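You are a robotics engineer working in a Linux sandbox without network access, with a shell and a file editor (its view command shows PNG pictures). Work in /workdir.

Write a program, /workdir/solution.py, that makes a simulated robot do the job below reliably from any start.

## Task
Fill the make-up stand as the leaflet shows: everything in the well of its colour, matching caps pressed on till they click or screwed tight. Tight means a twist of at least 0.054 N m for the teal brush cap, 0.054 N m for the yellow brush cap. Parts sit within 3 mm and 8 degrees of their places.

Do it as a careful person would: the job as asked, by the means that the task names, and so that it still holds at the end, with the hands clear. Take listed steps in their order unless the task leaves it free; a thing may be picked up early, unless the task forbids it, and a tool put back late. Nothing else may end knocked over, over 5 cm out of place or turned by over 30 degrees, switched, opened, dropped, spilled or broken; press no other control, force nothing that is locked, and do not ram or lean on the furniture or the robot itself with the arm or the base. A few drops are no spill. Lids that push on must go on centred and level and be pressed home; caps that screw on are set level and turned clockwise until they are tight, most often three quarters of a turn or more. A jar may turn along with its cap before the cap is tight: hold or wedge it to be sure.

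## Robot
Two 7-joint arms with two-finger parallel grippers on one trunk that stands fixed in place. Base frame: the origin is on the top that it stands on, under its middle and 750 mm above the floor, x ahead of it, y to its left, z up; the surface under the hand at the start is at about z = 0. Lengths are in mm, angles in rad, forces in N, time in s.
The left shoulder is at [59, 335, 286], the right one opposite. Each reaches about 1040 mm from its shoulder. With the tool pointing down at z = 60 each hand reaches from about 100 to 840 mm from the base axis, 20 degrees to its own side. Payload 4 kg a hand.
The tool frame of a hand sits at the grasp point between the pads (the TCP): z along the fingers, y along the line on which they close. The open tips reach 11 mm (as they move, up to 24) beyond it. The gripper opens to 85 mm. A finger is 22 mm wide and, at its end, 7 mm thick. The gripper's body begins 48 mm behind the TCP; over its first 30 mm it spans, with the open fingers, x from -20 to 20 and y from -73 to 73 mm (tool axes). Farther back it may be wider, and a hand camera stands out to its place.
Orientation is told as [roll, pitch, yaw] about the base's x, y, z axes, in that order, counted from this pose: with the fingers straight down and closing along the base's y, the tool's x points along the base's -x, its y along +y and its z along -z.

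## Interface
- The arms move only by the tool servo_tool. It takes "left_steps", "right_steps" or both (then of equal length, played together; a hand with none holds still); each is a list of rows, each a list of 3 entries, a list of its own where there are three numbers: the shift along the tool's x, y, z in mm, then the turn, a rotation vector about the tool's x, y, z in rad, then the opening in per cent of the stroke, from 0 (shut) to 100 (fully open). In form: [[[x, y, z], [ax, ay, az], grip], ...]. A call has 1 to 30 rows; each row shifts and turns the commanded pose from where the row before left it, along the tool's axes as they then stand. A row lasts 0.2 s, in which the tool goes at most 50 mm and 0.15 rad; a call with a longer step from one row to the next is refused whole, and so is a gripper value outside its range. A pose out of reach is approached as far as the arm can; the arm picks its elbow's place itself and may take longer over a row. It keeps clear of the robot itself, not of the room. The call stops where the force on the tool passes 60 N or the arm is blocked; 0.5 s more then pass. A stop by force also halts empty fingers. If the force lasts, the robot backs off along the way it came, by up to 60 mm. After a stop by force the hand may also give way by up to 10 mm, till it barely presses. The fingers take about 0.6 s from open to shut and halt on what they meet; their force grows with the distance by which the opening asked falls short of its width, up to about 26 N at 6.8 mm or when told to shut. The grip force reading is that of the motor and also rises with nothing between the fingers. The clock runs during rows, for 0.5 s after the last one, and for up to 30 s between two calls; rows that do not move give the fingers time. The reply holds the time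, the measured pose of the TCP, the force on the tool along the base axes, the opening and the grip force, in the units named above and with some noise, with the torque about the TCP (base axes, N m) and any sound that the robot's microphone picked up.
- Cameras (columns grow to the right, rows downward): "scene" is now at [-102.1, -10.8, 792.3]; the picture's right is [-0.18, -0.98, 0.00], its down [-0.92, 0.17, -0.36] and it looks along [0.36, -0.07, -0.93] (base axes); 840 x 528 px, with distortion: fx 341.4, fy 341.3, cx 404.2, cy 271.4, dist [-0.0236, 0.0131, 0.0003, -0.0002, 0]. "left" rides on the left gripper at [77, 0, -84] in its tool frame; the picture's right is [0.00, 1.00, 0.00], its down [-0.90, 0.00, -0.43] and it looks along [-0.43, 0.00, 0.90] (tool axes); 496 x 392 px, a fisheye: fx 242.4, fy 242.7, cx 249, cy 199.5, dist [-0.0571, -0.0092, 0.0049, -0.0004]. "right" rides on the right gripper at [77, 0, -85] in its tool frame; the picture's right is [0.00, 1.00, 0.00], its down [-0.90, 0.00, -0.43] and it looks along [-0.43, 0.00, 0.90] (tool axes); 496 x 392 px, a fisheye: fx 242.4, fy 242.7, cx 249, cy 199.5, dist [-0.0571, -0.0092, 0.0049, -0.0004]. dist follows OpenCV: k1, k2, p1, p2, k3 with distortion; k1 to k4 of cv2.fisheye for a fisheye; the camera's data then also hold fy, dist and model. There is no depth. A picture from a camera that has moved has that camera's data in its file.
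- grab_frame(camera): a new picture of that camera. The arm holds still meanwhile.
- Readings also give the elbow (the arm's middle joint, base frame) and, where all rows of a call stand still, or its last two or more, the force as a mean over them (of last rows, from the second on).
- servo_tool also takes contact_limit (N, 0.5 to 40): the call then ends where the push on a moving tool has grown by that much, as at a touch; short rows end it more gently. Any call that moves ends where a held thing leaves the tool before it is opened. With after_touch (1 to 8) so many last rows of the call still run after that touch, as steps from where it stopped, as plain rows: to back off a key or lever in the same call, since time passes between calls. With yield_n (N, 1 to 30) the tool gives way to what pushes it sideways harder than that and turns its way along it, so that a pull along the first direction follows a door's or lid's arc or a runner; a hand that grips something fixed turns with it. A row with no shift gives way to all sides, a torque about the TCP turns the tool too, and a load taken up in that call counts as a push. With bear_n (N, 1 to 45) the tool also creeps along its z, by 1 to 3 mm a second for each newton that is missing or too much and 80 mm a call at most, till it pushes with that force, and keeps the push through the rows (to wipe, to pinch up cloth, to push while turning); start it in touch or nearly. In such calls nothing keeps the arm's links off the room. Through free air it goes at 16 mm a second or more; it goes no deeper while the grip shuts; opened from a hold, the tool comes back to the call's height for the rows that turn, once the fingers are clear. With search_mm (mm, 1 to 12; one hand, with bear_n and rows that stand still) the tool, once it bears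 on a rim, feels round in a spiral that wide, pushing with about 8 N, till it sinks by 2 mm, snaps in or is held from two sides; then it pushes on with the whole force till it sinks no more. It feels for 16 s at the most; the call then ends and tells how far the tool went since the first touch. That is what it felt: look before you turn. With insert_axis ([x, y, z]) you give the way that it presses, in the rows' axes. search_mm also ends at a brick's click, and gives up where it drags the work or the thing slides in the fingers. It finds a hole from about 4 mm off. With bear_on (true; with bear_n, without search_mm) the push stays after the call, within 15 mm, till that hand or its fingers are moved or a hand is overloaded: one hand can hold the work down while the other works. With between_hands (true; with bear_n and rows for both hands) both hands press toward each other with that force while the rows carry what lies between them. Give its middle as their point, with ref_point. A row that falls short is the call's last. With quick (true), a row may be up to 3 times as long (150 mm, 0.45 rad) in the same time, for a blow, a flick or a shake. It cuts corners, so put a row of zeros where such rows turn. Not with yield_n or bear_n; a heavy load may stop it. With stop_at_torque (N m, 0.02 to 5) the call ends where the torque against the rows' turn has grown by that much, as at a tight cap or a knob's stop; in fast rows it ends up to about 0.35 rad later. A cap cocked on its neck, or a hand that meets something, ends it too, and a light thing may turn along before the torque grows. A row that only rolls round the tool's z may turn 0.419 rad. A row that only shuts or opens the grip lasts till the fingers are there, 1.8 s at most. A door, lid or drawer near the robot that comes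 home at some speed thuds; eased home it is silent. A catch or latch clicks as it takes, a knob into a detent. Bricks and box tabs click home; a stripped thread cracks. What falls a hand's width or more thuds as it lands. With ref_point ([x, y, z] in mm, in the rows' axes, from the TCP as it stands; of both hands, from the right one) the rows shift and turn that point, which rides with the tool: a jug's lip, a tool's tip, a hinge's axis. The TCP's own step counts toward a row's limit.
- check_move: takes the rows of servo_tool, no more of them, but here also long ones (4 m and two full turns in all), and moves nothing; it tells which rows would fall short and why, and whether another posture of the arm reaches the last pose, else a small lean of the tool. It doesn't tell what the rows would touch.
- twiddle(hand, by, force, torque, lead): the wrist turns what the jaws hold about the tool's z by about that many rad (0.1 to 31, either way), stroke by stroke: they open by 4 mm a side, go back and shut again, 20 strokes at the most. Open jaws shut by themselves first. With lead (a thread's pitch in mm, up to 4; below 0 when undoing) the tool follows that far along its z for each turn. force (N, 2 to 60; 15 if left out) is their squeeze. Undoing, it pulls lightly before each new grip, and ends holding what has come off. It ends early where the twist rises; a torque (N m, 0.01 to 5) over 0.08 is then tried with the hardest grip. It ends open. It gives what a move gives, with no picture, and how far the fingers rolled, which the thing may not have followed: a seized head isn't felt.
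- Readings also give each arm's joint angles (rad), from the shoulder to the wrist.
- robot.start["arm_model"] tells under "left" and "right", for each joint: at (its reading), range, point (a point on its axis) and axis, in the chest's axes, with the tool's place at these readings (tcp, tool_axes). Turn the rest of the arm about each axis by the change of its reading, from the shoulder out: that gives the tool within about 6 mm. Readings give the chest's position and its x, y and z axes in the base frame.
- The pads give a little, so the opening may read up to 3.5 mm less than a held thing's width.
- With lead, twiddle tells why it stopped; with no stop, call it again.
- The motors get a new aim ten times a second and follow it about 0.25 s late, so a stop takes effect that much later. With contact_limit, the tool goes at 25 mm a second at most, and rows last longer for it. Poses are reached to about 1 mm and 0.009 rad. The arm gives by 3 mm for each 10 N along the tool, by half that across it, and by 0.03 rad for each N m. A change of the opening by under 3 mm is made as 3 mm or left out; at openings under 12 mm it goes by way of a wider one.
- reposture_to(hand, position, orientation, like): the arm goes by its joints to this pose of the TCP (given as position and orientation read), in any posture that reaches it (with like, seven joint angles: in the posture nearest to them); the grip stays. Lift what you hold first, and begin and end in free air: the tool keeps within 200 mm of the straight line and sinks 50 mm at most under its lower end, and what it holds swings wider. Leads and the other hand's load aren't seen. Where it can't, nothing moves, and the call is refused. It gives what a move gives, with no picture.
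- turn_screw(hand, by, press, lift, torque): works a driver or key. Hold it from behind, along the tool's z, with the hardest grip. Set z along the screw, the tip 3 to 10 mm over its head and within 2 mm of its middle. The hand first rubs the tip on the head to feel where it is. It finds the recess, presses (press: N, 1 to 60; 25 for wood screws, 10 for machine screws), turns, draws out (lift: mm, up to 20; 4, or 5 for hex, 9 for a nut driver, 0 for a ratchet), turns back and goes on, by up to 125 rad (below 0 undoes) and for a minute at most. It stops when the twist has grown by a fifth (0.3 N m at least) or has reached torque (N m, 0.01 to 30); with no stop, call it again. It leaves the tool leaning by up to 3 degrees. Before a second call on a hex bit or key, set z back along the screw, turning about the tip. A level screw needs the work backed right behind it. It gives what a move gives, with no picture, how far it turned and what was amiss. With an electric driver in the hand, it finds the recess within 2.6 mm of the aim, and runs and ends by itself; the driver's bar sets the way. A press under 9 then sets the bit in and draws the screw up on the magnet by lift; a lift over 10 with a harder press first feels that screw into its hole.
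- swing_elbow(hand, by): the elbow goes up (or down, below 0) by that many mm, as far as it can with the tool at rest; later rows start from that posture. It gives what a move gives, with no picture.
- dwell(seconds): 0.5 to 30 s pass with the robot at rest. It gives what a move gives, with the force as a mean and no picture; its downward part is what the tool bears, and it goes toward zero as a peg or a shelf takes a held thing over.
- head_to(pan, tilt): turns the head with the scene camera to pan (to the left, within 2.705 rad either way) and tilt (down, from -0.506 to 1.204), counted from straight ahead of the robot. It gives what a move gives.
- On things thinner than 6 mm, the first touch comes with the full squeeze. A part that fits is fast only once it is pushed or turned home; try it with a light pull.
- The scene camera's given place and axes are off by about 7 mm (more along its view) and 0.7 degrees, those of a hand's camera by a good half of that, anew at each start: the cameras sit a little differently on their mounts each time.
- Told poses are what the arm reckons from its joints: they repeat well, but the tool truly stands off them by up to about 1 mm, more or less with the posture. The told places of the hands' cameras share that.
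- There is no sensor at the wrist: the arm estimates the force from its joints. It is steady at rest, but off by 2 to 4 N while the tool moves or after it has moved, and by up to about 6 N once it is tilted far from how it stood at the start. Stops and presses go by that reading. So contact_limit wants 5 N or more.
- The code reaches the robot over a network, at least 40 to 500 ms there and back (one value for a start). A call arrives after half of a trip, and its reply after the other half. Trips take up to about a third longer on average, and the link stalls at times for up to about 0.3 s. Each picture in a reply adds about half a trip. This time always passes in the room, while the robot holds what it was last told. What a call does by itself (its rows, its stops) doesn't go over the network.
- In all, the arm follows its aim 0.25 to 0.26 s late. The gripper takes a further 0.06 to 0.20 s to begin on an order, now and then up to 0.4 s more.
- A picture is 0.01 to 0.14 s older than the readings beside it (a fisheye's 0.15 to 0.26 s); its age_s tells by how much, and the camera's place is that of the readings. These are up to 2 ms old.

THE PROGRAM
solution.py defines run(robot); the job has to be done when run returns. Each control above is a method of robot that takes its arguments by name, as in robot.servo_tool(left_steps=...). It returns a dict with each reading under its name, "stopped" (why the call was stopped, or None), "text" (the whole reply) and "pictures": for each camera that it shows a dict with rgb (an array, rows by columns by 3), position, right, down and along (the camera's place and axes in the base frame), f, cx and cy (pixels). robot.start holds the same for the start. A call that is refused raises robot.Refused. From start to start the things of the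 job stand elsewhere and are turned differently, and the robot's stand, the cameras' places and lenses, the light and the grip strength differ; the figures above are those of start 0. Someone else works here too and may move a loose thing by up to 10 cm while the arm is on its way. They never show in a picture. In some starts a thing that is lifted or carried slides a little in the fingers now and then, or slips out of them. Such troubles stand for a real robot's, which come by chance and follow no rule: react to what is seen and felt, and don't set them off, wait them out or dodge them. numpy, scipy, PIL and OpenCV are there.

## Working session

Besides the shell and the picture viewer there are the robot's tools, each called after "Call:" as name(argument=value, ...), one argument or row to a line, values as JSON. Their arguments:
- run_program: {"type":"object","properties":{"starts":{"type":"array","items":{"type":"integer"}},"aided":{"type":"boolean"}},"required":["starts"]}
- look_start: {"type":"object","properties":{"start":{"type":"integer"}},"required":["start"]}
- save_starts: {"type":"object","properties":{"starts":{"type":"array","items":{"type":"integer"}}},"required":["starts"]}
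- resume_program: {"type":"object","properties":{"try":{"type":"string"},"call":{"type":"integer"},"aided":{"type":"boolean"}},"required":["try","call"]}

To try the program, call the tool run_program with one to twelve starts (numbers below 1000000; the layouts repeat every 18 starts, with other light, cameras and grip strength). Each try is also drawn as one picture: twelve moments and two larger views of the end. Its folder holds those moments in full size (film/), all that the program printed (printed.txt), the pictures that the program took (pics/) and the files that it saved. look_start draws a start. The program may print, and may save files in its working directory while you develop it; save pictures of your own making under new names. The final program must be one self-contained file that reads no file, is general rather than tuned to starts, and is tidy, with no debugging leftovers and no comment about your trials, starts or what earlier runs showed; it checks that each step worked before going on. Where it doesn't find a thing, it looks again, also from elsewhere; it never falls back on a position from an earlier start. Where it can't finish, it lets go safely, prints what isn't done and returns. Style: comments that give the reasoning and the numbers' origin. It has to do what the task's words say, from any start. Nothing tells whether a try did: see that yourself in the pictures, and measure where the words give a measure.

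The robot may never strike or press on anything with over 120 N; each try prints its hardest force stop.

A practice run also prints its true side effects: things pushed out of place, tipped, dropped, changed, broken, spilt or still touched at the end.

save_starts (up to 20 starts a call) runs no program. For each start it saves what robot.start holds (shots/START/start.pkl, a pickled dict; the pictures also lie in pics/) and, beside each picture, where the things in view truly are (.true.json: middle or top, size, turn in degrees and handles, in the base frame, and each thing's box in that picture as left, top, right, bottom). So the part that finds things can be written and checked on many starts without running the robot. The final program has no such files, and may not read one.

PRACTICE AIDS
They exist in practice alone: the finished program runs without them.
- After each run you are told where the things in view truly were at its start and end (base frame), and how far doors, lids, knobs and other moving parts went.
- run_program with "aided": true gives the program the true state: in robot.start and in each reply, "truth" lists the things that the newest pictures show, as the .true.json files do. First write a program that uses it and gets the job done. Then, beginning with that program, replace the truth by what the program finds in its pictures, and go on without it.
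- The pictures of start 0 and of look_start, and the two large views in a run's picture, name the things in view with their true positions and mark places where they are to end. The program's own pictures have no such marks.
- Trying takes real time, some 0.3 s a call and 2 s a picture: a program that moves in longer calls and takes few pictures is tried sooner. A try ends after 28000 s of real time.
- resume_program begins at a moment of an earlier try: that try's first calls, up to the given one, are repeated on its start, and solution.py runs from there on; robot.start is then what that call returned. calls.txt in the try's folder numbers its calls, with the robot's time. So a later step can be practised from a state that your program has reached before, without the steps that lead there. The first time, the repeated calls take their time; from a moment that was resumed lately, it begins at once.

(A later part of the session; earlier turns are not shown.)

```bash
cd /workdir && cat src/a_kin.py src/b_things.py src/c_view.py
```

```text
import re
from collections import Counter, namedtuple
from contextlib import suppress
from dataclasses import dataclass
from functools import lru_cache
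from heapq import heapify, heappop, heappush
from itertools import combinations, islice, permutations, product

import cv2
import numpy as np
from scipy.optimize import least_squares
from scipy.spatial.distance import cdist
from scipy.spatial.transform import Rotation

HANDS = ("left", "right")
EX, EY, EZ = np.eye(3)
TOOL_DOWN = np.diag([-1.0, 1.0, -1.0])      # the tool's axes at roll = pitch = yaw = 0


class Hitch(Exception):
    """A step did not go as planned. The hands go clear, and the step is tried again after a new look."""


class Moved(Hitch):
    """Something isn't where it was thought to be."""


class NoWay(Hitch):
    """An arm can't get somewhere, and hasn't set out."""


# ---------------------------------------------------------------------------------------------
# Geometry. A pose is a 4 x 4 matrix, in mm.
# ---------------------------------------------------------------------------------------------

def norm(v):
    return np.linalg.norm(v, axis=-1)


def unit(v):
    v = np.asarray(v, float)
    return v / np.maximum(norm(v), 1e-9)[..., None]


def turn(vector):
    return Rotation.from_rotvec(vector).as_matrix()


def turn_of(matrix):
    return Rotation.from_matrix(matrix).as_rotvec()


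def pose(axes=np.eye(3), at=(0, 0, 0)):
    result = np.eye(4)
    result[:3, :3], result[:3, 3] = axes, at
    return result


def inverse(frame):
    return pose(frame[:3, :3].T, -frame[:3, :3].T @ frame[:3, 3])


def apply(frame, points):
    """Points moved by a pose, or by each of a stack of poses."""
    place = frame[:, None, :3, 3] if frame.ndim == 3 else frame[:3, 3]
    return np.asarray(points, float) @ np.swapaxes(frame[..., :3, :3], -1, -2) + place


def shifted(frame, by):
    return pose(frame[:3, :3], frame[:3, 3] + by)


def flat_pose(x, y, z, yaw):
    return pose(turn(yaw * EZ), (x, y, z))


def yaw_of(frame):
    return np.arctan2(frame[1, 0], frame[0, 0])


def heading(angle):
    return np.array([np.cos(angle), np.sin(angle), 0.0])


def axes_from(z, y):
    """Right-handed axes with this z and, as nearly as may be, this y."""
    z = unit(z)
    x = unit(np.cross(y, z))
    return np.column_stack([x, np.cross(z, x), z])


def angle_between(a, b):
    return np.arccos(np.clip(unit(a) @ unit(b), -1, 1))


def between(a, b, share):
    """The pose that lies this share of the way from a to b."""
    twist = turn_of(a[:3, :3].T @ b[:3, :3])
    return pose(a[:3, :3] @ turn(share * twist), a[:3, 3] + share * (b[:3, 3] - a[:3, 3]))


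def apart(a, b):
    """Distance (mm) and angle (rad) between two poses."""
    return norm(a[:3, 3] - b[:3, 3]), norm(turn_of(a[:3, :3].T @ b[:3, :3]))


# ---------------------------------------------------------------------------------------------
# The arms' kinematics, from robot.start["arm_model"]
# ---------------------------------------------------------------------------------------------

class Chain:
    def __init__(self, model, chest):
        self.at = np.array(model["at"])
        self.low, self.high = np.array(model["range"]).T
        self.points = apply(chest, model["point"])
        self.axes = unit(np.array(model["axis"]) @ chest[:3, :3].T)
        self.tool = chest @ pose(np.array(model["tool_axes"]).T, model["tcp"])
        self.twists = np.zeros((7, 4, 4))
        self.twists[:, :3, :3] = np.cross(np.eye(3), self.axes[:, None])
        self.twists[:, :3, 3] = np.cross(self.points, self.axes)
        # With all joints at zero the arm stands straight up and its axes are z, y, z, y, z, y, z:
        # a ball joint, a hinge and a ball joint, which can be solved in closed form.
        tool, points, axes = (v[0] for v in self.forward(np.zeros(7)))
        self.signs = np.sign([axes[i, 1 if i % 2 else 2] for i in range(7)])
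        self.shoulder = np.array([*points[0, :2], points[1, 2]])
        self.upper, self.fore, self.hand = np.diff([*points[1::2, 2], tool[2, 3]])
        self.tool_at_zero = tool[:3, :3]

    def forward(self, joints):
        """Tool poses, and points on and directions of all axes, for a batch of postures."""
        frame, points, axes = np.eye(4), [], []
        for angle, twist, point, axis in zip((np.atleast_2d(joints) - self.at).T[..., None, None],
                                             self.twists, self.points, self.axes):
            frame = frame @ (np.eye(4) + np.sin(angle) * twist + (1 - np.cos(angle)) * (twist @ twist))
            points.append(frame[:, :3, :3] @ point + frame[:, :3, 3])
            axes.append(frame[:, :3, :3] @ axis)
        return frame @ self.tool, np.stack(points, 1), np.stack(axes, 1)

    def jacobian(self, joints):
        """Tool poses and their derivatives by the joints (m and rad)."""
        tool, points, axes = self.forward(joints)
        linear = np.cross(axes, tool[:, None, :3, 3] - points) / 1000
        return tool, np.concatenate([linear, axes], 2).transpose(0, 2, 1)

    def follow(self, joints, goal, rounds=3):
        """The postures that reach near goals with the least turning, as the servo picks them."""
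        joints = np.atleast_2d(joints).astype(float)
        for _ in range(rounds):
            tool, jac = self.jacobian(joints)
            error = np.hstack([(goal[..., :3, 3] - tool[:, :3, 3]) / 1000,
                               turn_of(goal[..., :3, :3] @ tool[:, :3, :3].transpose(0, 2, 1))])
            back = jac.transpose(0, 2, 1)
            joints += (back @ np.linalg.solve(jac @ back + 1e-5 * np.eye(6), error[..., None]))[..., 0]
        return joints

    def agility(self, joints):
        """The least tool motion (m or rad) that one rad of joint motion can give: 0 where the arm locks."""
        jac = self.jacobian(joints)[1]
        return np.sqrt(abs(np.linalg.eigvalsh(jac @ jac.transpose(0, 2, 1))[:, 0]))

    def slack(self, joints):
        """How far (rad) the nearest joint is from its stop."""
        return np.minimum(joints - self.low, self.high - joints).min(-1)

    def postures(self, goal):
        """Postures for a tool pose, with the elbow anywhere well above the shoulder."""
        reach = goal[:3, 3] - self.hand * goal[:3, 2] - self.shoulder
        span = norm(reach)
        bend = (span ** 2 - self.upper ** 2 - self.fore ** 2) / (2 * self.upper * self.fore)
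        if not np.cos(self.high[3]) < bend < 0.95:
            return np.zeros((0, 7))
        ahead = reach / span
        side = unit(np.cross(EZ, ahead))
        swivel = np.radians(np.arange(0, 360, 12))[:, None]
        out = np.cos(swivel) * np.cross(ahead, side) + np.sin(swivel) * side
        along = (span ** 2 + self.upper ** 2 - self.fore ** 2) / (2 * span * self.upper)
        upper, hinge = along * ahead + np.sqrt(1 - along ** 2) * out, np.cross(out, ahead)
        shoulder = np.stack([np.cross(hinge, upper), hinge, upper], 2)[upper[:, 2] > 0.25]
        elbow = np.arccos(bend)
        wrist = (shoulder @ turn(elbow * EY)).transpose(0, 2, 1) @ goal[:3, :3] @ self.tool_at_zero.T

        def ball(m):
            angles = np.column_stack([np.arctan2(m[:, 1, 2], m[:, 0, 2]),
                                      np.arccos(np.clip(m[:, 2, 2], -1, 1)),
                                      np.arctan2(m[:, 2, 1], -m[:, 2, 0])])
            return angles, angles * (1, -1, 1) + (np.pi, 0, np.pi)

        joints = np.vstack([np.column_stack([a, np.full(len(a), elbow), b])
                            for a in ball(shoulder) for b in ball(wrist)])
        joints = (joints * self.signs + np.pi) % (2 * np.pi) - np.pi
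        # A ball joint reaches each attitude in two ways; the more twisted one only leads to the stops.
        return joints[(self.slack(joints) > 0) & (abs(joints[:, [0, 4]]).max(1) < 2.2)]
from a_kin import *
# ---------------------------------------------------------------------------------------------
# The things. Their sizes are measured in calibrated close-ups. A part's frame has its origin in
# the middle of its foot (of a cap: of its mouth) and z toward the end that is up in the stand.
# ---------------------------------------------------------------------------------------------

def round_piece(paint, *rings, at=(0, 0)):
    """A convex piece through rings of (height, radius), as (paint, corner points)."""
    angles = np.arange(24) * np.pi / 12
    return paint, np.array([(at[0] + r * np.cos(a), at[1] + r * np.sin(a), z)
                            for z, r in rings for a in angles])


def box_piece(paint, half, height, rounding=0.0):
    """A box on the plane z = 0, with rounded edges if asked."""
    size = np.array([*half, height / 2])
    steps = np.array(list(np.ndindex(2, 2, 2)))
    corner = size - rounding + rounding * unit(steps[1:] if rounding else steps[:1])
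    return paint, ((2 * steps - 1)[:, None] * corner).reshape(-1, 3) + size * EZ


# "own" stands for the part's colour.
SHAPES = {
    "nail polish": [box_piece("own", (14, 14), 38, 2.5), round_piece("white", (38, 6), (50, 6)),
                    round_piece("hole", (50.01, 4))],
    "brush cap": [round_piece("own", (0, 10), (36, 9)), round_piece("hole", (-0.01, 6.5)),
                  round_piece("white", (-13, 1.5), (-0.02, 1.5)),
                  round_piece("own", (-22, 1), (-17, 2), (-13, 1.7))],
    "lipstick": [round_piece("black", (0, 8), (2, 9), (22, 9)), round_piece("own metal", (22, 9.5), (36, 9.5)),
                 round_piece("gold", (36, 7.5), (54, 7.5)),
                 round_piece("own", (54, 6), (63, 6), (69, 4.5), (72, 2))],
    "lipstick cap": [round_piece("own", (0, 10), (44, 10)), round_piece("hole", (-0.01, 8))],
    "blusher brush": [round_piece("own", (0, 7), (62, 7)), round_piece("gold", (62, 7), (80, 7)),
                      round_piece("hair", (80, 7), (101, 12.7), (109, 10), (114, 3))],
}
LYING_SLOPE = {"brush cap": 0.03, "blusher brush": -0.05}        # rad by which a lying part's top end dips
STAND_TOP, STAND_HALF = 30.0, (105, 60)
# For each colour: what goes into its well, the well's middle and the middle of the dot beside it.
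WELLS = {
    "teal": ("nail polish", (-56, 34), (-85, 34)),
    "yellow": ("nail polish", (56, 34), (85, 34)),
    "pink": ("lipstick", (-75, -22.4), (-75, -45.25)),
    "red": ("lipstick", (-25, -22.4), (-25, -45.25)),
    "purple": ("lipstick", (25, -22.4), (25, -45.25)),
    "orange": ("lipstick", (75, -22.4), (75, -45.25)),
    "blue": ("blusher brush", (0, 41.2), (0, 21)),
}
DOT_RADIUS = 8.25
STEPS = ("nail polish", "brush cap", "lipstick", "lipstick cap", "blusher brush")       # the leaflet's order
HOSTS = {"brush cap": "nail polish", "lipstick cap": "lipstick"}
# The height of a part's frame in the stand, found by touch. A brush cap's is before it is screwed down.
SEATS = {"nail polish": 14.0, "brush cap": 58.0, "lipstick": 14.0, "lipstick cap": 50.0, "blusher brush": 14.0}
# From where to where the pads may press: on the thick, firm pieces, never on the stick or the hair.
GRIP_ZONES = {"nail polish": (2, 36), "brush cap": (0, 36), "lipstick": (2, 36), "lipstick cap": (0, 44),
              "blusher brush": (0, 80)}
BOARD_TOP, BOARD_HALF = 8.0, (110, 100)
# The sockets and pegs on each hand's board: x, y, radius, top.
FITTINGS = {
    "left": [(0, 62, 15, 18), (0, 0, 15, 18), (-75, 62, 15, 18), (-75, -62, 15, 18), (75, -30, 14, 32)],
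    "right": [(34.5, 62, 13, 34), (-55.5, 0, 13, 34), (34.5, 0, 6.5, 16), (34.5, -62, 6.5, 16),
              (-55.5, 62, 6.5, 16), (-55.5, -62, 6.5, 16)],
}
LEAFLET_HALF, LEAFLET_HEIGHT, LEAFLET_SLOPE = 210, 302, np.radians(62)      # an A3 card that leans back


class Thing:
    """Something made of convex pieces, with a pose. The lowest `sunk` mm of it are out of sight."""

    def __init__(self, name, pieces, frame=None, colour=None):
        self.name, self.pieces, self.frame, self.colour, self.sunk = name, pieces, frame, colour, None
        corners = np.vstack([points for _, points in pieces])
        self.low, self.high = corners.min(0), corners.max(0)

    def middle(self, frame=None):
        return apply(self.frame if frame is None else frame, (self.low + self.high) / 2)


class Part(Thing):
    def __init__(self, colour, kind):
        super().__init__(f"{colour} {kind}",
                         [(paint.replace("own", colour), points) for paint, points in SHAPES[kind]])
        self.colour, self.kind = colour, kind
        self.square = kind == "nail polish"
        self.last_seen = None
        self.pointing = 0.0     # the evidence so far that its ends are not the other way round
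        self.turned = 0.0       # rad by which it has been screwed on
        body = next(points for paint, points in self.pieces if colour in paint)
        self.core, self.radius = body.mean(0), body[:, 0].max()     # of its thick, coloured piece

    def measures(self, width):
        """Whether the opening can read so wide with this part in the grip.

        The pads give by up to 3.5 mm, and a lipstick's sleeve is 4 mm thinner than its band."""
        return (-6 if self.kind == "lipstick" else -3.5) < width - 2 * self.radius < 2

    def points_back(self, evidence):
        """Weigh in more evidence on its ends; tell whether they are to be taken the other way round from now on."""
        total = self.pointing + evidence
        self.pointing = -total if total < -0.1 else total
        return total < -0.1

    def standing(self, x, y, floor, yaw=0.0):
        """Its pose on end. A brush cap can only stand on its top."""
        if self.kind == "brush cap":
            return pose(turn(np.pi * EY), (x, y, floor + self.high[2]))
        return flat_pose(x, y, floor, yaw)

    def reversed(self, frame):
        """The pose with the core in the same place and the ends swapped."""
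        return frame @ pose(turn(np.pi * EX), 2 * self.core)

    def lying(self, x, y, floor, yaw):
        """Its pose on its side, with the core over (x, y) and the top toward yaw."""
        axes = turn(yaw * EZ) @ turn((np.pi / 2 + LYING_SLOPE.get(self.kind, 0)) * EY)
        return pose(axes, (x, y, floor + self.radius) - axes @ self.core)


def make_stand():
    pieces = [box_piece("plain", STAND_HALF, STAND_TOP)]
    for colour, (_, _, dot) in WELLS.items():
        pieces.append(round_piece(colour, (STAND_TOP + 0.2, DOT_RADIUS), at=dot))
    return Thing("stand", pieces)


def finger_tip(width):
    """How far the tips reach beyond the TCP: the fingers swing on links of 57.5 mm."""
    return np.sqrt(57.5 ** 2 - (width / 2 - 5.7) ** 2) - 33


def hand_blocks(width):
    """The gripper as tapered blocks in the tool frame: (spacing of test points, 2 x 2 x 2 corners)."""
    def block(spacing, *ends):      # an end is (half width in x, y from, y to, z)
        return spacing, np.array([[[(x, y, z) for x in (-half, half)] for y in (a, b)] for half, a, b, z in ends])

    pad, tip = width / 2, finger_tip(width)
    finger = [block(6, (11, pad, pad + 7.5, tip), (11, pad, pad + 7.5, tip - 37.5)),
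< truncated lines 329-371 >
...float32)
        smooth = cv2.GaussianBlur(rgb, (0, 0), 0.8)
        # The table, the stand and the wall are grey or white and fill most of any picture.
        bright = smooth.max(2)
        white = np.median(smooth[(smooth.min(2) >= 0.7 * bright) & (bright >= np.median(bright))], 0)
        self.rgb = rgb / white
        self.hsv = cv2.cvtColor(smooth / white, cv2.COLOR_RGB2HSV)
        self.usable = np.ones(bright.shape, np.uint8)
        if picture["model"] == "fisheye":       # black outside a circle as wide as the picture
            rows, columns = np.indices(bright.shape)
            self.usable[np.hypot(columns - picture["cx"], rows - picture["cy"]) > 0.485 * bright.shape[1]] = 0
        self.paints = self.classify()

    def classify(self):
        """For each paint, how likely each pixel shows it. Dark pixels tell little, being noisy."""
        hue, saturation, value = cv2.split(self.hsv)
        chroma, noise = value * saturation, 0.02
        logs = []
        for mean_hue, hue_spread, mean_saturation, saturation_spread in PAINTS.values():
            off = np.radians((hue - mean_hue + 180) % 360 - 180)
            logs.append(-0.5 * ((chroma * off) ** 2 / (noise ** 2 + (chroma * (hue_spread / 57.3)) ** 2)
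                                + (chroma - value * mean_saturation) ** 2
                                / (noise ** 2 + (value * saturation_spread) ** 2)))
        odds = np.exp(logs - np.max(logs, 0))
        odds[-2:] *= 2                          # most of a picture is board or table
        odds[:-2] *= ramp(chroma, 0.04, 0.09)
        paints = dict(zip(PAINTS, odds / (odds.sum(0) + 1e-3)))
        paints["gold"] = paints["gold"] + paints["yellow"]      # its highlights
        paints["orange"] = paints["orange"] + paints["hair"] * ramp(saturation, 0.44, 0.54)     # paled by glare
        for colour, mirroring_wood in (("purple", "pink"), ("pink", "red"), ("red", "red"), ("orange", "red")):
            paints[colour + " metal"] = np.minimum(paints[colour] + paints[mirroring_wood], 1)
        paints["black"] = ramp(-value, -0.42, -0.25) * ramp(-chroma, -0.22, -0.14)
        paints["white"] = paints["grey"] * ramp(value, 0.3, 0.5)
        closed = cv2.morphologyEx(value, cv2.MORPH_CLOSE, np.ones((21, 21), np.uint8))
        paints["hole"] = ramp(1 - value / (closed + 0.02), 0.2, 0.5)
        darkest = value * (1 - saturation)
        paints["ink"] = ramp(1 - darkest / (cv2.dilate(darkest, np.ones((15, 15), np.uint8)) + 0.05), 0.1, 0.6)
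        paints["dark"] = ramp(-value, -0.6, -0.4) * ramp(-chroma, -0.16, -0.1)
        return paints

    def project(self, points):
        x, y, z = np.moveaxis((np.asarray(points, float) - self.frame[:3, 3]) @ self.frame[:3, :3], -1, 0)
        k = self.lens["dist"]
        if self.lens["model"] == "fisheye":
            radius = np.hypot(x, y) + 1e-9
            angle = np.minimum(np.arctan2(radius, z), 1.6)
            square = angle ** 2
            scale = angle * (1 + square * (k[0] + square * (k[1] + square * (k[2] + square * k[3])))) / radius
            x, y = x * scale, y * scale
        else:
            x, y = x / np.maximum(z, 1), y / np.maximum(z, 1)
            square = x * x + y * y
            scale = 1 + square * (k[0] + square * (k[1] + square * k[4])) + 2 * (k[2] * y + k[3] * x)
            x, y = x * scale + k[3] * square, y * scale + k[2] * square
        return np.stack([self.lens["f"] * x + self.lens["cx"], self.lens["fy"] * y + self.lens["cy"]], -1)

    def scale(self, point):
        """Pixels to the mm at this point."""
        return self.lens["f"] / norm(point - self.frame[:3, 3])

    def shows(self, points):
        return sample(self.usable, self.project(points)) > 0

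    def rim(self, points):
        """Points about 2 px apart round the outline of a convex piece, and its direction there."""
        rays = points - self.frame[:3, 3]
        local = rays @ axes_from(unit(rays).mean(0), self.frame[:3, 1])
        plane = self.lens["f"] * local[:, :2] / np.maximum(local[:, 2:], 1)
        hull = cv2.convexHull(plane.astype(np.float32), returnPoints=False)[:, 0]
        hull = np.append(hull, hull[0])
        way = np.append(0, np.cumsum(norm(np.diff(plane[hull], axis=0)) + 1e-9))
        count = int(np.clip(way[-1] / 2, 12, 160))
        side, share = np.divmod(np.interp((np.arange(count) + 0.5) * way[-1] / count, way, np.arange(len(way))), 1)
        start, end = points[hull[side.astype(int)]], points[hull[side.astype(int) + 1]]
        return start + share[:, None] * (end - start), unit(end - start)

    def fill(self, image, rim, value):
        cv2.fillPoly(image, [np.rint(self.project(rim) * 16).astype(np.int32)], value, shift=4)

    def rims(self, thing, frame):
        """(paint, outline, direction) of a thing's pieces, the farthest first. They are stacked along z."""
        eye = apply(inverse(frame), self.frame[:3, 3])[2]
        result = []
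        for paint, points in sorted(thing.pieces, key=lambda piece: min(eye - piece[1][:, 2].min(),
                                                                        piece[1][:, 2].max() - eye)):
            if thing.sunk is not None:
                if points[:, 2].max() <= thing.sunk:
                    continue
                points = np.maximum(points, (-np.inf, -np.inf, thing.sunk))
            result.append((paint, *self.rim(apply(frame, points))))
        return result

    def open_to(self, point, others):
        """The usable pixels, less those of the others that are nearer than this point."""
        hidden = np.zeros_like(self.usable)
        for other in others:
            if point is None or self.scale(other.middle()) > self.scale(point):
                for _, rim, _ in self.rims(other, other.frame):
                    self.fill(hidden, rim, 1)
        return self.usable & (1 - cv2.dilate(hidden, np.ones((3, 3), np.uint8)))

    def match(self, thing, frame, mask):
        """Areas (mm2) of a thing at this pose: of its own colour, of its other paints and of a strip round it.

        Each is given twice: what has that paint in the picture (the strip: the own colour), and all that is in sight.
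        """
        rims = self.rims(thing, frame)
        labels = np.zeros_like(mask)
        for number, (_, rim, _) in enumerate(rims, 1):
            self.fill(labels, rim, number)
        x, y, w, h = cv2.boundingRect(labels)
        box = np.s_[max(y - 4, 0):y + h + 4, max(x - 4, 0):x + w + 4]
        inner, outer = (cv2.dilate(labels[box], np.ones((n, n), np.uint8)) > 0 for n in (3, 9))
        areas = np.zeros((3, 2))
        strip = self.paints[thing.colour][box][outer & ~inner & (mask[box] > 0)]
        areas[2] = strip.sum(), strip.size
        labels = labels[box] * mask[box]
        for number, (paint, _, _) in enumerate(rims, 1):
            seen = self.paints[paint][box][labels == number]
            right = seen.sum() * (0.3 if paint == "white" else 1)       # the table is white too
            areas[int(paint != thing.colour)] += right, seen.size
        return areas / self.scale(thing.middle(frame)) ** 2

    def outline(self, thing, frame, mask):
        """For each piece, what is in sight of its outline: (paint, points, pixels, outward normals)."""
        covered = 1 - mask
        for paint, rim, direction in reversed(self.rims(thing, frame)):
            pixels = self.project(rim)
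            normal = unit(self.project(rim + 0.1 * direction) - pixels)[:, ::-1] * (1, -1)
            free = sample(covered, pixels[:, None] + normal[:, None] * [[-2], [0], [1]], 1).max(1) == 0
            self.fill(covered, rim, 1)
            if free.any():
                yield paint, rim[free], pixels[free], normal[free]

    def sharpness(self, paint, pixels, normals):
        """How clear an edge (0 to 1) runs through each pixel, square to its normal, with this paint on its inside."""
        image = cv2.GaussianBlur(np.sqrt(self.rgb + 0.05), (0, 0), 0.7)
        inner = cv2.erode(self.usable, np.ones((3, 3), np.uint8))[..., None]
        dx, dy = (sample(inner * cv2.Sobel(image, -1, *order, scale=1 / 8), pixels) for order in ((1, 0), (0, 1)))
        x, y = normals[:, :1], normals[:, 1:]
        step = np.maximum(norm(dx * x + dy * y) - norm(dx * y - dy * x), 0)
        inside, outside = (sample(self.paints[paint], pixels + side * normals) for side in (-2.5, 2.5))
        return step / (step + 0.04) * (1 + inside - outside) / 2

    def edges(self, thing, frame, mask, reach):
        """Outline points (in the thing's frame), the edges found within `reach` px of them, and normals."""
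        steps = np.arange(-reach - 2, reach + 2.1, 0.5)
        found = [(np.zeros((0, 3)), np.zeros((0, 2)), np.zeros((0, 2)))]
        for paint, rim, pixels, normal in self.outline(thing, frame, mask):
            if paint in ("plain", "hole"):
                continue
            along = normal[:, ::-1] * (-1, 1)
            lines = pixels[:, None] + normal[:, None] * steps[:, None]
            rgb = np.mean([sample(self.rgb, lines + s * along[:, None]) for s in (-1, 0, 1)], 0)
            if paint not in ("black", "white"):         # shadows change the brightness, so go by the colour
                rgb -= 0.75 * rgb.mean(2, keepdims=True)
            inside = sample(self.paints[paint], lines)
            change = norm(rgb[:, 2:] - rgb[:, :-2])
            worth = change[:, 3:-3] * np.maximum(inside[:, :-8] - inside[:, 8:], 0)
            best = np.argmax(worth * np.exp(-0.5 * (steps[4:-4] / reach) ** 2), 1)
            rows, near = np.arange(len(best))[:, None], best[:, None] + np.arange(7)
            weight = np.maximum(change[rows, near] - 0.5 * change[rows, near].max(1, keepdims=True), 1e-9)
            offset = (weight * steps[near + 1]).sum(1) / weight.sum(1)
            good = worth[rows[:, 0], best] > 0.02
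            found.append((apply(inverse(frame), rim[good]), (pixels + normal * offset[:, None])[good], normal[good]))
        return [np.vstack(column) for column in zip(*found)]


def nudged(frame, step, about):
    """The pose shifted by step[:3] and turned by step[3:] about a point."""
    spin = turn(step[3:6])
    return pose(spin @ frame[:3, :3], about + step[:3] + spin @ (frame[:3, 3] - about))


def fit(thing, frame, views, masks, prior, reaches=(6, 4, 2.5, 2)):
    """Move a thing until its outlines lie on the edges in the views.

    prior(frame) tells how far a pose is from what else is known, in standard deviations. Each view
    may be shifted by its doubt, and blur may swell its outlines by a fraction of a pixel.
    """
    probes = np.diag([0.01] * 3 + [1e-4] * 3)
    for reach in reaches:
        matches = [(view, *view.edges(thing, frame, mask, reach)) for view, mask in zip(views, masks)]
        matches = [m for m in matches if len(m[1]) >= 8]
        if not matches:
            break
        about = thing.middle(frame)

        def misfit(trial):
            return np.concatenate([((view.project(apply(trial, points)) - edge) * normal).sum(1)
                                   for view, points, edge, normal in matches] + [prior(trial)])

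        error = misfit(frame)
        slopes = np.zeros((len(error), 6 + 3 * len(matches)))
        for i, probe in enumerate(probes):
            slopes[:, i] = (misfit(nudged(frame, probe, about)) - error) / probe[i]
        count, leeway = 0, [10.0] * 3 + [0.3] * 3
        for i, (view, _, _, normal) in enumerate(matches):
            slopes[count:count + len(normal), 6 + 3 * i:9 + 3 * i] = np.column_stack([normal, np.ones(len(normal))])
            leeway += [view.doubt * view.scale(about)] * 2 + [0.6]
            count += len(normal)
        step, weight = np.zeros(len(leeway)), np.ones(len(error))
        for tolerance in (reach, reach / 2, reach / 4, reach / 4):      # stray edges lose their say
            weight[:count] = 2.0 / (1 + ((error + slopes @ step)[:count] / tolerance) ** 2)
            weighted = slopes.T * weight
            step = -np.linalg.solve(weighted @ slopes + np.diag(np.power(leeway, -2.0)), weighted @ error)
        frame = nudged(frame, step, about)
    return frame


def no_prior(_):
    return np.zeros(0)


def find_stand(view):
    """The stand's rough pose from its coloured dots, or None. Parts in it may hide some of them."""
    cell = 2.0
    grid = np.stack(np.meshgrid(np.arange(-40, 640, cell), np.arange(-440, 440, cell), STAND_TOP, indexing="ij"), -1)
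    pixels = view.project(grid[:, :, 0])
    spread = np.hypot(*np.mgrid[-7:8, -7:8]) * cell
    disc, ring = (k / k.sum() for k in (spread < DOT_RADIUS - 1, abs(spread - DOT_RADIUS - 4) < 1.5))
    around = cv2.filter2D(sample(view.paints["white"], pixels), -1, ring)
    dots = {colour: cv2.dilate(cv2.filter2D(sample(view.paints[colour], pixels), -1, disc) * around, np.ones((3, 3)))
            for colour in WELLS}
    edge = int(100 / cell)
    rows, columns = np.array(around.shape) - 2 * edge
    best, frame = 1.8, None                     # better than two whole dots could be by chance
    for yaw in np.radians(np.arange(0, 360, 2)):
        total = 0
        for colour, (_, _, dot) in WELLS.items():
            i, j = np.rint(turn(yaw * EZ)[:2, :2] @ dot / cell).astype(int) + edge
            total = total + dots[colour][i:i + rows, j:j + columns]
        _, score, _, (j, i) = cv2.minMaxLoc(cv2.blur(total, (3, 3)))
        if score > best:
            best, frame = score, flat_pose(*grid[i + edge, j + edge, 0, :2], 0, yaw)
    return frame


def solve_mount(views, stand):
    """How a hand camera sits off its told place, from views of the stand; and the worst misfit (mm).

    Turning the hand moves the stand's seeming place round a circle as wide as the camera's error.
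    The arm's own error, which differs a little from view to view, is solved along with it.
    """
    edges = []
    for view in views:
        view.frame = view.told
        frame = find_stand(view)
        if frame is None:
            return np.eye(4), np.inf
        frame = fit(stand, frame, [view], [view.usable], no_prior)
        edges.append(view.edges(stand, frame, view.usable, 2))

    def misfit(x):
        mount, place = pose(turn(x[3:6] / 1000), x[:3]), flat_pose(x[6], x[7], 0, x[8])
        errors = [x[:3] / 4, x[3:6] / 5]        # the mount is within some mm and mrad of the told one
        for view, (points, edge, normal), slip in zip(views, edges, x[9:].reshape(-1, 6)):
            view.frame = view.told @ mount @ pose(turn(slip[3:] * 0.001), slip[:3] * 0.25)
            error = ((view.project(apply(place, points)) - edge) * normal).sum(1)
            errors += [(error - error.mean()) / 0.4, slip]
        return np.concatenate(errors)

    start = np.zeros(9 + 6 * len(views))
    start[6:9] = *frame[:2, 3], yaw_of(frame)
    x = least_squares(misfit, start).x
    mount = pose(turn(x[3:6] / 1000), x[:3])
    for view in views:
        view.frame = view.told @ mount
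    return mount, 0.25 * abs(x[9:]).max()
```

```bash
cd /workdir && tail -n 22 src/b_things.py && head -n 32 src/c_view.py && cat src/d_find.py src/e_scene.py
```

```text
def finger_tip(width):
    """How far the tips reach beyond the TCP: the fingers swing on links of 57.5 mm."""
    return np.sqrt(57.5 ** 2 - (width / 2 - 5.7) ** 2) - 33


def hand_blocks(width):
    """The gripper as tapered blocks in the tool frame: (spacing of test points, 2 x 2 x 2 corners)."""
    def block(spacing, *ends):      # an end is (half width in x, y from, y to, z)
        return spacing, np.array([[[(x, y, z) for x in (-half, half)] for y in (a, b)] for half, a, b, z in ends])

    pad, tip = width / 2, finger_tip(width)
    finger = [block(6, (11, pad, pad + 7.5, tip), (11, pad, pad + 7.5, tip - 37.5)),
              block(10, (7, pad + 7, pad + 13, tip - 6), (13.5, pad + 2, pad + 31, tip - 50)),
              block(14, (19.5, pad + 2, pad + 13, tip - 40), (19.5, 7, 21, -77)),
              block(14, (11, pad + 19, pad + 31, tip - 48), (11, 52, 66, -62 - 0.3 * width))]
    palm = block(14, (16, -22, 22, -48), (20, -50, 50, -95))
    return finger + [(spacing, corners * (1, -1, 1)) for spacing, corners in finger] + [palm]


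def make_hand(frame, width):
    return Thing("hand", [("plain", corners.reshape(8, 3)) for _, corners in hand_blocks(width)], frame)
from b_things import *
# ---------------------------------------------------------------------------------------------
# Pictures
# ---------------------------------------------------------------------------------------------

# Hue (degrees) and saturation, each with its spread, as measured in white-balanced pictures.
PAINTS = {
    "teal": (176, 18, 0.58, 0.17), "blue": (222, 5, 0.77, 0.12), "purple": (278, 12, 0.62, 0.13),
    "pink": (339, 7, 0.46, 0.10), "red": (1, 4.5, 0.78, 0.17), "orange": (23, 3, 0.88, 0.11),
    "yellow": (47.5, 3, 0.81, 0.13), "gold": (35, 3.5, 0.82, 0.09), "hair": (20, 3, 0.40, 0.09),
    "wood": (34, 3, 0.43, 0.11), "grey": (0, 1e4, 0.0, 0.10),
}


def ramp(value, low, high):
    return np.clip((value - low) / (high - low), 0, 1)


def sample(image, pixels, outside=0.0):
    """Bilinear look-up at pixels of any shape."""
    flat = np.asarray(pixels, np.float32).reshape(-1, 2)
    rows = np.resize(flat, (len(flat) // 1024 + 1, 1024, 2))
    found = cv2.remap(image, rows, None, cv2.INTER_LINEAR, borderValue=outside)
    return found.reshape((-1,) + image.shape[2:])[:len(flat)].reshape(np.shape(pixels)[:-1] + image.shape[2:])


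class View:
    """A picture with its camera. `doubt` is how far (mm) things may be from where it shows them."""

    def __init__(self, picture, mount, doubt):
        self.lens, self.doubt = picture, doubt
        self.told = pose(axes_from(picture["along"], picture["down"]), picture["position"])
from c_view import *
# ---------------------------------------------------------------------------------------------
# Finding things
# ---------------------------------------------------------------------------------------------

# gain: the area (mm2 a view) that speaks for a pose. share: how much of the coloured pieces has their colour, less
# what spills over the outline. whole: how much of all in sight has the right paints. plain: enough colour is in sight to tell.
Match = namedtuple("Match", "gain share whole plain frame")
LEAST_SHARE = {"nail polish": 0.35, "brush cap": 0.4, "lipstick": 0.25, "lipstick cap": 0.4, "blusher brush": 0.3}
CELL = 3.0
TABLE = np.stack(np.meshgrid(np.arange(0, 760, CELL), np.arange(-720, 800, CELL), 0.0, indexing="ij"), -1)[:, :, 0]


def likeness(views, masks, paint, points):
    """How much these points look like this paint, on average in the views that show them."""
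    total = count = 0
    for view, mask in zip(views, masks):
        pixels = view.project(points)
        shown = sample(mask, pixels)
        total, count = total + shown * sample(view.paints[paint], pixels), count + shown
    return total / np.maximum(count, 1)


def on_map(image, points):
    """Look points up in a map of the table."""
    cells = (np.asarray(points)[..., :2] - TABLE[0, 0, :2]) / CELL
    return sample(image, np.clip(cells, 0, np.array(image.shape) - 1)[..., ::-1])


def locate(views, marks, yaws, where=True):
    """The flat pose at which marks of (paint, point, weight) fit the views best, and how well (up to 1)."""
    maps = {}
    for paint, point, _ in marks:
        if (paint, point[2]) not in maps:
            seen = likeness(views, [view.usable for view in views], paint, TABLE + point[2] * EZ)
            maps[paint, point[2]] = cv2.blur(seen.astype(np.float32), (3, 3))
    best, frame = -np.inf, None
    for yaw in yaws:
        total = 0
        for paint, point, weight in marks:
            cells = np.rint(turn(yaw * EZ) @ point / CELL).astype(int)
            total = total + weight * np.roll(maps[paint, point[2]], -cells[:2], (0, 1))
        _, score, _, (j, i) = cv2.minMaxLoc(np.where(where, total, -99))
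        if score > best:
            best, frame = score, flat_pose(*TABLE[i, j], yaw)
    return frame, best / sum(max(weight, 0) for _, _, weight in marks)


def find_board(views, hand):
    """The wooden board on this hand's side, or None."""
    edge = [(i * BOARD_HALF[0], j * BOARD_HALF[1]) for i in (-1, -0.5, 0, 0.5, 1) for j in (-1, -0.5, 0, 0.5, 1)
            if max(abs(i), abs(j)) == 1]
    marks = [("wood", (x * size, y * size, BOARD_TOP), weight)
             for x, y in edge for size, weight in ((0.5, 0.5), (0.95, 1), (1.05, -1))]
    side = TABLE[..., 1] > 0 if hand == "left" else TABLE[..., 1] < 0
    frame, score = locate(views, marks, np.radians(np.arange(-30, 31, 3)), side)
    if score < 0.35:
        return None
    board = Thing(hand + " board", [box_piece("wood", BOARD_HALF, BOARD_TOP)])
    board.frame = level(fit(board, frame, views, [view.usable for view in views], level_prior(0)))
    return board


def find_leaflet(views):
    """The pose of the middle of the leaflet's foot (x away from the robot), by its print; or None."""
    printed = [(193, 128), (92, 128), (-120, 134), (-180, 134), (179, 82), (163, 82), (148, 70), (132, 70),
               (42, 92), (42, 70), (-22, 82), (-39, 82), (-59, 92), (-57, 70), (-72, 70), (-20, 60), (-45, 50),
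               (-80, 55), (-125, 82), (-151, 82), (-175, 82), (-118, 55), (-141, 55), (-162, 55), (-184, 55)]
    blank = [(u, 15) for u in (185, 90, -10, -60, -110, -150, -190)] + \
            [(u, 110) for u in (160, 120, 65, 10, -20, -85, -120, -150, -185)] + \
            [(u, 92) for u in (110, 80, 15, -92)] + [(-30, 128), (-70, 128), (-15, 35), (-95, 35)]
    cos, sin = np.cos(LEAFLET_SLOPE), np.sin(LEAFLET_SLOPE)
    marks = [("ink", (up * cos, left, up * sin + 2), weight)
             for points, weight in ((printed, 1), (blank, -1)) for left, up in points]
    frame, score = locate(views, marks, np.radians(np.arange(-30, 31, 1.5)))
    return frame if score > 0.3 else None


def find_trolley(views, board):
    """The pose of the trolley's castor nearest to the robot's middle, or None. It stands beyond the left board."""
    marks = [("hole", (0, 0, 14), 1), ("black", (0, 0, 14), 1), ("black", (0, 186, 14), 1)]
    for angle in np.arange(6) * np.pi / 3:
        marks += [("black", (*8 * heading(angle)[:2], 14), 0.5), ("black", (*36 * heading(angle)[:2], 14), -1)]
    ahead, left, _ = np.moveaxis(TABLE - board.frame[:3, 3], -1, 0)
    frame, score = locate(views, marks, [0.0], (abs(ahead) < 150) & (left > 120) & (left < 330))
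    return frame if score > 0.25 else None


def find_cloth(views, board):
    """A map of the distance (mm, below 0 inside) to the dark heap of washing beyond the right board."""
    light = np.zeros(TABLE.shape[:2], bool)
    for view in views:
        pixels = view.project(TABLE + 5 * EZ)
        light |= (sample(view.usable, pixels) > 0) & (sample(view.paints["dark"], pixels) < 0.5)
    ahead, left, _ = np.moveaxis(TABLE - board.frame[:3, 3], -1, 0)
    dark = (~light & (left < -BOARD_HALF[1]) & (ahead > -BOARD_HALF[0])).astype(np.uint8)
    dark = cv2.morphologyEx(dark, cv2.MORPH_CLOSE, np.ones((3, 3), np.uint8))
    dark = cv2.morphologyEx(dark, cv2.MORPH_OPEN, cv2.getStructuringElement(cv2.MORPH_ELLIPSE, (15, 15)))
    dark = cv2.morphologyEx(dark, cv2.MORPH_CLOSE, np.ones((15, 15), np.uint8))
    return CELL * (cv2.distanceTransform(1 - dark, cv2.DIST_L2, 5) - cv2.distanceTransform(dark, cv2.DIST_L2, 5))


def level(frame):
    return flat_pose(*frame[:3, 3], yaw_of(frame))


def level_prior(floor):
    return lambda frame: np.array([(frame[2, 3] - floor) / 0.5, frame[0, 2] / 0.002, frame[1, 2] / 0.002])


def resting_prior(part, frame):
    """Holds a part at the height and slope that it has in this pose."""
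    height = apply(frame, part.core)[2]

    def prior(trial):
        slope = (trial[2, :3] - frame[2, :3]) / 0.004
        return np.append(slope, (apply(trial, part.core)[2] - height) / 0.5)
    return prior


def match(part, frame, views, masks):
    """How well a pose fits. Wrong paint inside the outline counts little, as the glossy parts mirror the room."""
    (own, own_area), (rest, rest_area), (beyond, _) = np.mean(
        [view.match(part, frame, mask) for view, mask in zip(views, masks)], 0)
    share = (own - beyond) / max(own_area, 50)
    gain = own + np.clip(2 * share, 0, 1) * rest - 0.4 * (own_area - own + rest_area - rest) - beyond
    return Match(gain, share, (own + rest) / max(own_area + rest_area, 1), own_area > 100, frame)


def outline_marks(part, frame, views, masks):
    """How sharp a part's outline is at this pose (where it is right: over 0.33), and how much of a strip
    round it has the part's colour (where it is right, and its twin isn't near: under 0.2)."""
    shifts = [[[-1.5]], [[-0.5]], [[0.5]]]      # the light background bleeds half a pixel into the outline
    edges = [value for view, mask in zip(views, masks) for paint, _, pixels, normals in view.outline(part, frame, mask)
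             if paint != "hole" for value in view.sharpness(paint, pixels + shifts * normals, normals).max(0)]
    beyond, strip = sum(view.match(part, frame, mask)[2] for view, mask in zip(views, masks))
    return (np.mean(edges), beyond / max(strip, 1)) if len(edges) >= 30 else (1.0, 0.0)


def end_sign(part, frame, view, mask):
    """How much a view shows the mark of a part's end where this pose puts it: a brush, a neck or a dark mouth."""
    if part.kind == "brush cap":
        tips = apply(frame, [(x, y, -17) for x in (-6, -3, 0, 3, 6) for y in (-6, -3, 0, 3, 6)])
        return likeness([view], [mask], part.colour, tips).max()
    if part.kind == "nail polish":      # its neck is as grey as the table, so count the cm of edge, less the grain's
        return sum((view.sharpness(paint, pixels + normals * [[[-1]], [[0]], [[1]]], normals).max(0) - 0.15).sum()
                   for paint, _, pixels, normals in view.outline(part, frame, mask)
                   if paint == "white") / (5 * view.scale(frame[:3, 3]))
    eye = unit(apply(inverse(frame), view.frame[:3, 3]))
    clarity = ramp(-eye[2] * view.scale(frame[:3, 3]), 0.25, 0.5)       # from the pixels to the mm across the end
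    if part.kind != "lipstick cap" or not clarity:
        return 0.0
    inside = apply(frame, round_piece("", (0, 1.5), (0, 3), (0, 4.5), (0, 6))[1])
    side = round_piece("", *((z, part.radius) for z in range(6, 40, 8)))[1]
    inside, side = (sample(view.rgb.max(2), view.project(points))[sample(mask, view.project(points)) > 0] for points in
                    (inside[inside[:, 2] > frame[2, 3] - 2], apply(frame, side[unit(side[:, :2]) @ unit(eye[:2]) > 0.5])))
    if len(inside) < 30 or len(side) < 5:
        return 0.0
    # A mouth is darker beside the cap's side, and less even, than a closed end: this is under 0.16 or over 0.24.
    low, quarter, high = np.percentile(inside, (15, 25, 85)) + 0.005
    return clarity * np.clip(np.log(0.19 / (quarter / (np.median(side) + 0.005) * low / high)), -1, 1)


def end_evidence(part, frame, views, masks):
    """Above 0 where the views show that a part points as in this pose, below 0 where it points the other way."""
    return np.mean([end_sign(part, frame, view, mask) - end_sign(part, part.reversed(frame), view, mask)
                    for view, mask in zip(views, masks)])


def search_part(part, views, others, floor_at, where):
    """The best Match of a part in a region of the table, or None."""
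    twins = [other for other in others if other.colour == part.colour]
    clear = [view.open_to(None, twins) for view in views]
    seeds = np.zeros(TABLE.shape[:2], np.uint8)
    floor = TABLE[where] + floor_at(TABLE[where])[:, None] * EZ
    for height in (part.radius, part.core[2], 0.55 * part.high[2], 0.85 * part.high[2]):
        seeds[where] |= likeness(views, clear, part.colour, floor + height * EZ) > 0.33
    count, labels = cv2.connectedComponents(seeds)

    # Points just inside the part's thick pieces must show their paints from every side.
    probes = [(paint, points.mean(0) + 0.8 * (points[::7] - points.mean(0)))
              for paint, points in part.pieces if paint not in ("white", "hole") and points[:, 0].max() > 5]
    lying = [part.lying(0, 0, 0, yaw) for yaw in np.radians(np.arange(0, 360, 15))]
    standing = [part.standing(0, 0, 0, yaw) for yaw in np.radians(np.arange(0, 90 if part.square else 1, 15))]
    guesses = []
    for label in range(1, count):
        places = floor[labels[where] == label]
        if len(places) < 6:
            continue
        scores = np.array([np.mean(np.hstack([likeness(views, clear, paint, places[:, None] + apply(base, points))
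                                              for paint, points in probes]), 1) for base in lying + standing])
        best = scores.max(1)
        first = np.argmax(best[:24])
        for group in [(first + k + np.arange(-2, 3)) % 24 for k in (0, 6, 12, 18)] + [np.arange(24, len(best))]:
            k = group[np.argmax(best[group])]
            guesses.append((best[k], shifted((lying + standing)[k], np.median(places[scores[k] > best[k] - 0.01], 0))))
    guesses.sort(key=lambda guess: -guess[0])

    found = []
    for score, frame in guesses[:10]:
        if score > max(0.25, guesses[0][0] - 0.4):
            masks = [mask & view.open_to(part.middle(frame), others) for view, mask in zip(views, clear)]
            found.append((settle_fit(part, frame, views, masks, floor_at), masks))
    if not found:
        return None
    best, masks = max(found, key=lambda item: item[0].gain)
    if end_evidence(part, best.frame, views, masks) < (0 if part.kind == "lipstick cap" else -0.1):
        best = settle_fit(part, part.reversed(best.frame), views, masks, floor_at)
    return best if best.share > LEAST_SHARE[part.kind] else None


def seen_apart(part, a, b, views):
    """By how many pixels at most the ends of a part's thick pieces differ between two poses."""
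    ends = [(0, 0, 0), (0, 0, part.high[2])]
    return max(norm(view.project(apply(a, ends)) - view.project(apply(b, ends))).max() * view.shows(part.middle(a))
               for view in views)


def settle_fit(part, frame, views, masks, floor_at):
    """Fit a part as resting flat; as leaning on something only where the views clearly say so."""
    free = fit(part, frame, views, masks, resting_prior(part, frame), (6, 4))
    free = fit(part, free, views, masks, no_prior, (4, 3, 2))
    core = apply(free, part.core)
    floor = floor_at(core + [5 * heading(angle) for angle in range(6)]).max()
    if abs(free[2, 2]) > 0.7:
        flat = part.standing(*core[:2], floor, yaw_of(free))
    else:
        flat = part.lying(*core[:2], floor, np.arctan2(free[1, 2], free[0, 2]))
    flat = fit(part, flat, views, masks, resting_prior(part, flat), (3, 2))
    as_flat, as_free = match(part, flat, views, masks), match(part, free, views, masks)
    leaning = (as_free.gain > as_flat.gain and seen_apart(part, flat, free, views) > 1.5
               and abs(free[2, 2]) < np.cos(np.radians(10)))
    return as_free if leaning else as_flat
from d_find import *
# ---------------------------------------------------------------------------------------------
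# What the robot must keep clear of
# ---------------------------------------------------------------------------------------------

CLUTTER_TOP = 126.0     # the tallest loose thing, the blusher brush, ends 122 mm over the table
HOVER = 146.0           # between places, the lowest point of a hand and its load keeps to this height


def block(frame, low, high, margin, rounding=0.0):
    low, high = np.array(low, float), np.array(high, float)
    return frame @ pose(at=(low + high) / 2), (high - low) / 2, rounding, margin


def post(frame, x, y, radius, top, margin):
    return block(frame, (x - radius, y - radius, 0), (x + radius, y + radius, top), margin, radius)


def blocks_of(part, frame, margin):
    return [block(frame, points.min(0), points.max(0), margin,
                  2.5 if part.square and paint == part.colour else points[:, 0].max())
            for paint, points in part.pieces if paint != "hole"]


def balls_of(part, frame):
    """Balls along a part's axis, about as thick as it is."""
    balls = []
    for paint, points in part.pieces:
        radius = points[:, 0].max()
        low, high = points[:, 2].min(), points[:, 2].max()
        inset = min(0.7 * radius, (high - low) / 2)
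        if paint != "hole":
            balls += [(*apply(frame, z * EZ), radius) for z in np.linspace(low + inset, high - inset, 3)]
    return np.array(balls)


class Solids:
    """Blocks with rounded upright edges and a safety margin. The robot is tested against them as balls."""

    def __init__(self, blocks):
        frames, self.half, self.rounding, self.margin = (np.array(column, np.float32) for column in zip(*blocks))
        self.back, self.middle = np.linalg.inv(frames), frames[:, :3, 3]
        self.extent = (abs(frames[:, :3, :3]) @ self.half[..., None])[..., 0] + self.margin[:, None]

    def gaps(self, points, radii, enough):
        """The gap (mm) round each ball, up to `enough`."""
        flat = points.reshape(-1, 3).astype(np.float32)
        reach = self.extent + np.max(radii) + enough
        near = ((self.middle + reach > flat.min(0)) & (self.middle - reach < flat.max(0))).all(1)
        x, y, z = np.moveaxis(abs(self.back[near, :3, :3] @ flat.T + self.back[near, :3, 3:])
                              - self.half[near, :, None], 1, 0)

        def corner(a, b):
            return np.sqrt(np.maximum(a, 0) ** 2 + np.maximum(b, 0) ** 2) + np.minimum(np.maximum(a, b), 0)

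        rounding = self.rounding[near, None]
        distance = corner(corner(x + rounding, y + rounding) - rounding, z) - self.margin[near, None]
        return np.minimum(distance.min(0, initial=1e4).reshape(points.shape[:-1]) - radii, enough)


class Scene:
    """Where everything is, as last seen. A part's frame is None while its place is unknown."""

    def __init__(self):
        self.stand, self.boards = make_stand(), {}
        self.room = self.narrows = self.cloth = None
        self.parts = [Part(colour, kind) for kind in STEPS for colour in WELLS
                      if WELLS[colour][0] == HOSTS.get(kind, kind)]
        self.placed = {}        # the poses of the parts in the stand, in the stand's frame
        self.done, self.given_up, self.carried = set(), set(), None

    def host(self, part):
        """The part that this cap goes on; None for what isn't a cap."""
        return next((p for p in self.parts if (p.colour, p.kind) == (part.colour, HOSTS.get(part.kind))), None)

    def cap_on(self, part):
        return next((cap for cap in self.placed if self.host(cap) is part), None)

    def missing(self):
        return [part for part in self.parts if part.frame is None and part not in (self.carried, *self.given_up)]

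    def place(self, part, frame):
        part.frame, part.sunk = frame, max(STAND_TOP - frame[2, 3], 0.1)
        self.placed[part] = inverse(self.stand.frame) @ frame

    def lose(self, part):
        part.last_seen, part.frame, part.sunk = part.middle(), None, None
        self.placed.pop(part, None)
        self.done.discard(part)

    def goal(self, part):
        host = self.host(part)
        if host in self.placed:
            return flat_pose(*host.frame[:2, 3], SEATS[part.kind], yaw_of(self.stand.frame))
        return self.stand.frame @ pose(at=(*WELLS[part.colour][1], SEATS[part.kind]))

    def move_stand(self, frame):
        """Give the stand a new pose, with all that is in it; tell how far (mm) its corners have gone."""
        before, corners = self.stand.frame, self.stand.pieces[0][1]
        self.stand.frame = flat_pose(*frame[:2, 3], 0, yaw_of(frame))
        for part, inside in self.placed.items():
            part.frame = self.stand.frame @ inside
        return np.inf if before is None else norm(apply(self.stand.frame, corners) - apply(before, corners)).max()

    def others(self, *left_out):
        return [part for part in self.parts if part.frame is not None and part not in left_out]

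    def dots(self):
        return [Thing("dot", [round_piece(colour, (STAND_TOP, DOT_RADIUS + 1), at=dot)], self.stand.frame, colour)
                for colour, (_, _, dot) in WELLS.items()]

    def floor_at(self, points):
        """The height of the table, a board or the stand at these points."""
        return np.max([thing.high[2] * (abs(apply(inverse(thing.frame), points)[..., :2]) < thing.high[:2]).all(-1)
                       for thing in (self.stand, *self.boards.values())], 0)

    def furnish(self, leaflet, castor):
        """The fixed obstacles. What wasn't seen is taken to be as near as it could be."""
        base, left, right = np.eye(4), self.boards["left"].frame, self.boards["right"].frame
        left, right = pose(at=left[:3, 3]), pose(at=right[:3, 3])
        if leaflet is None:
            card = block(between(left, right, 0.5), (125, -290, 0), (400, 290, 265), 10)
        else:
            card = block(leaflet @ pose(turn((np.pi / 2 - LEAFLET_SLOPE) * EY)),
                         (0, -LEAFLET_HALF, 0), (150, LEAFLET_HALF, LEAFLET_HEIGHT), 12)
        castor = shifted(left, (-15, 175, 0)) if castor is None else castor
        self.narrows = castor[1, 3]         # farther left a forearm only gets by squeezing past the trolley
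        self.room = Solids([
            card,
            block(castor, (10, -20, 50), (373, 216, 724), 7),           # the trolley's trays
            block(castor, (-10, -12, 35), (20, 200, 724), 7), post(castor, 0, 0, 18, 40, 3),        # its legs
            block(left, (290, -1500, 0), (900, 1500, 90), 10),          # ornaments along the wall
            block(left, (350, -1500, 0), (900, 1500, 1500), 10),        # the wall
            block(base, (250, -1500, 840), (1200, 1500, 1500), 10),     # its shelf
            block(right, (-100, -900, 0), (600, -280, 250), 10),        # the washing and the baskets
            block(base, (-1000, -42, 0), (42, 42, 1500), 8, 42),        # the trunk: no arm may reach round behind it
            block(base, (-1000, -100, 740), (-50, 100, 1500), 8),       # the head
            post(base, 60, 330, 50, 330, 8), post(base, 60, -330, 50, 330, 8),      # the arms' feet
        ])

    def ground(self, *more):
        """Flat tops are known to a fraction of a mm, so the fingertips may come very near."""
        return Solids([block(np.eye(4), (-2000, -2000, -500), (2000, 2000, 0), 1.2),
                       block(self.stand.frame, self.stand.low, self.stand.high, 2.5),
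                       *(block(board.frame, board.low, board.high, 1.2) for board in self.boards.values()), *more])

    def clutter(self, *left_out, nudge=0.0):
        """Fittings and parts. The fingers may roll a part that lies loose aside by `nudge` mm."""
        blocks = [post(self.boards[hand].frame, *fitting, 1.5) for hand in HANDS for fitting in FITTINGS[hand]]
        for part in self.others(*left_out):
            blocks += blocks_of(part, part.frame, 2.0 - nudge * (abs(part.frame[2, 2]) < 0.7))
        return Solids(blocks)

    def over_cloth(self, points):
        """The height of points over the heap of washing, whose rise from its edge was found by touch."""
        if self.cloth is None:
            return points[..., 2]
        inside = np.maximum(-on_map(self.cloth, points) - 3, 0)
        return points[..., 2] - np.minimum(0.4 * inside + 0.003 * inside ** 2, 180)

    def room_gaps(self, points, radii, enough):
        over = self.over_cloth(points)
        return np.minimum(self.room.gaps(points, radii, enough), np.where(points[..., 2] - over > 12, over - radii, 1e4))
```

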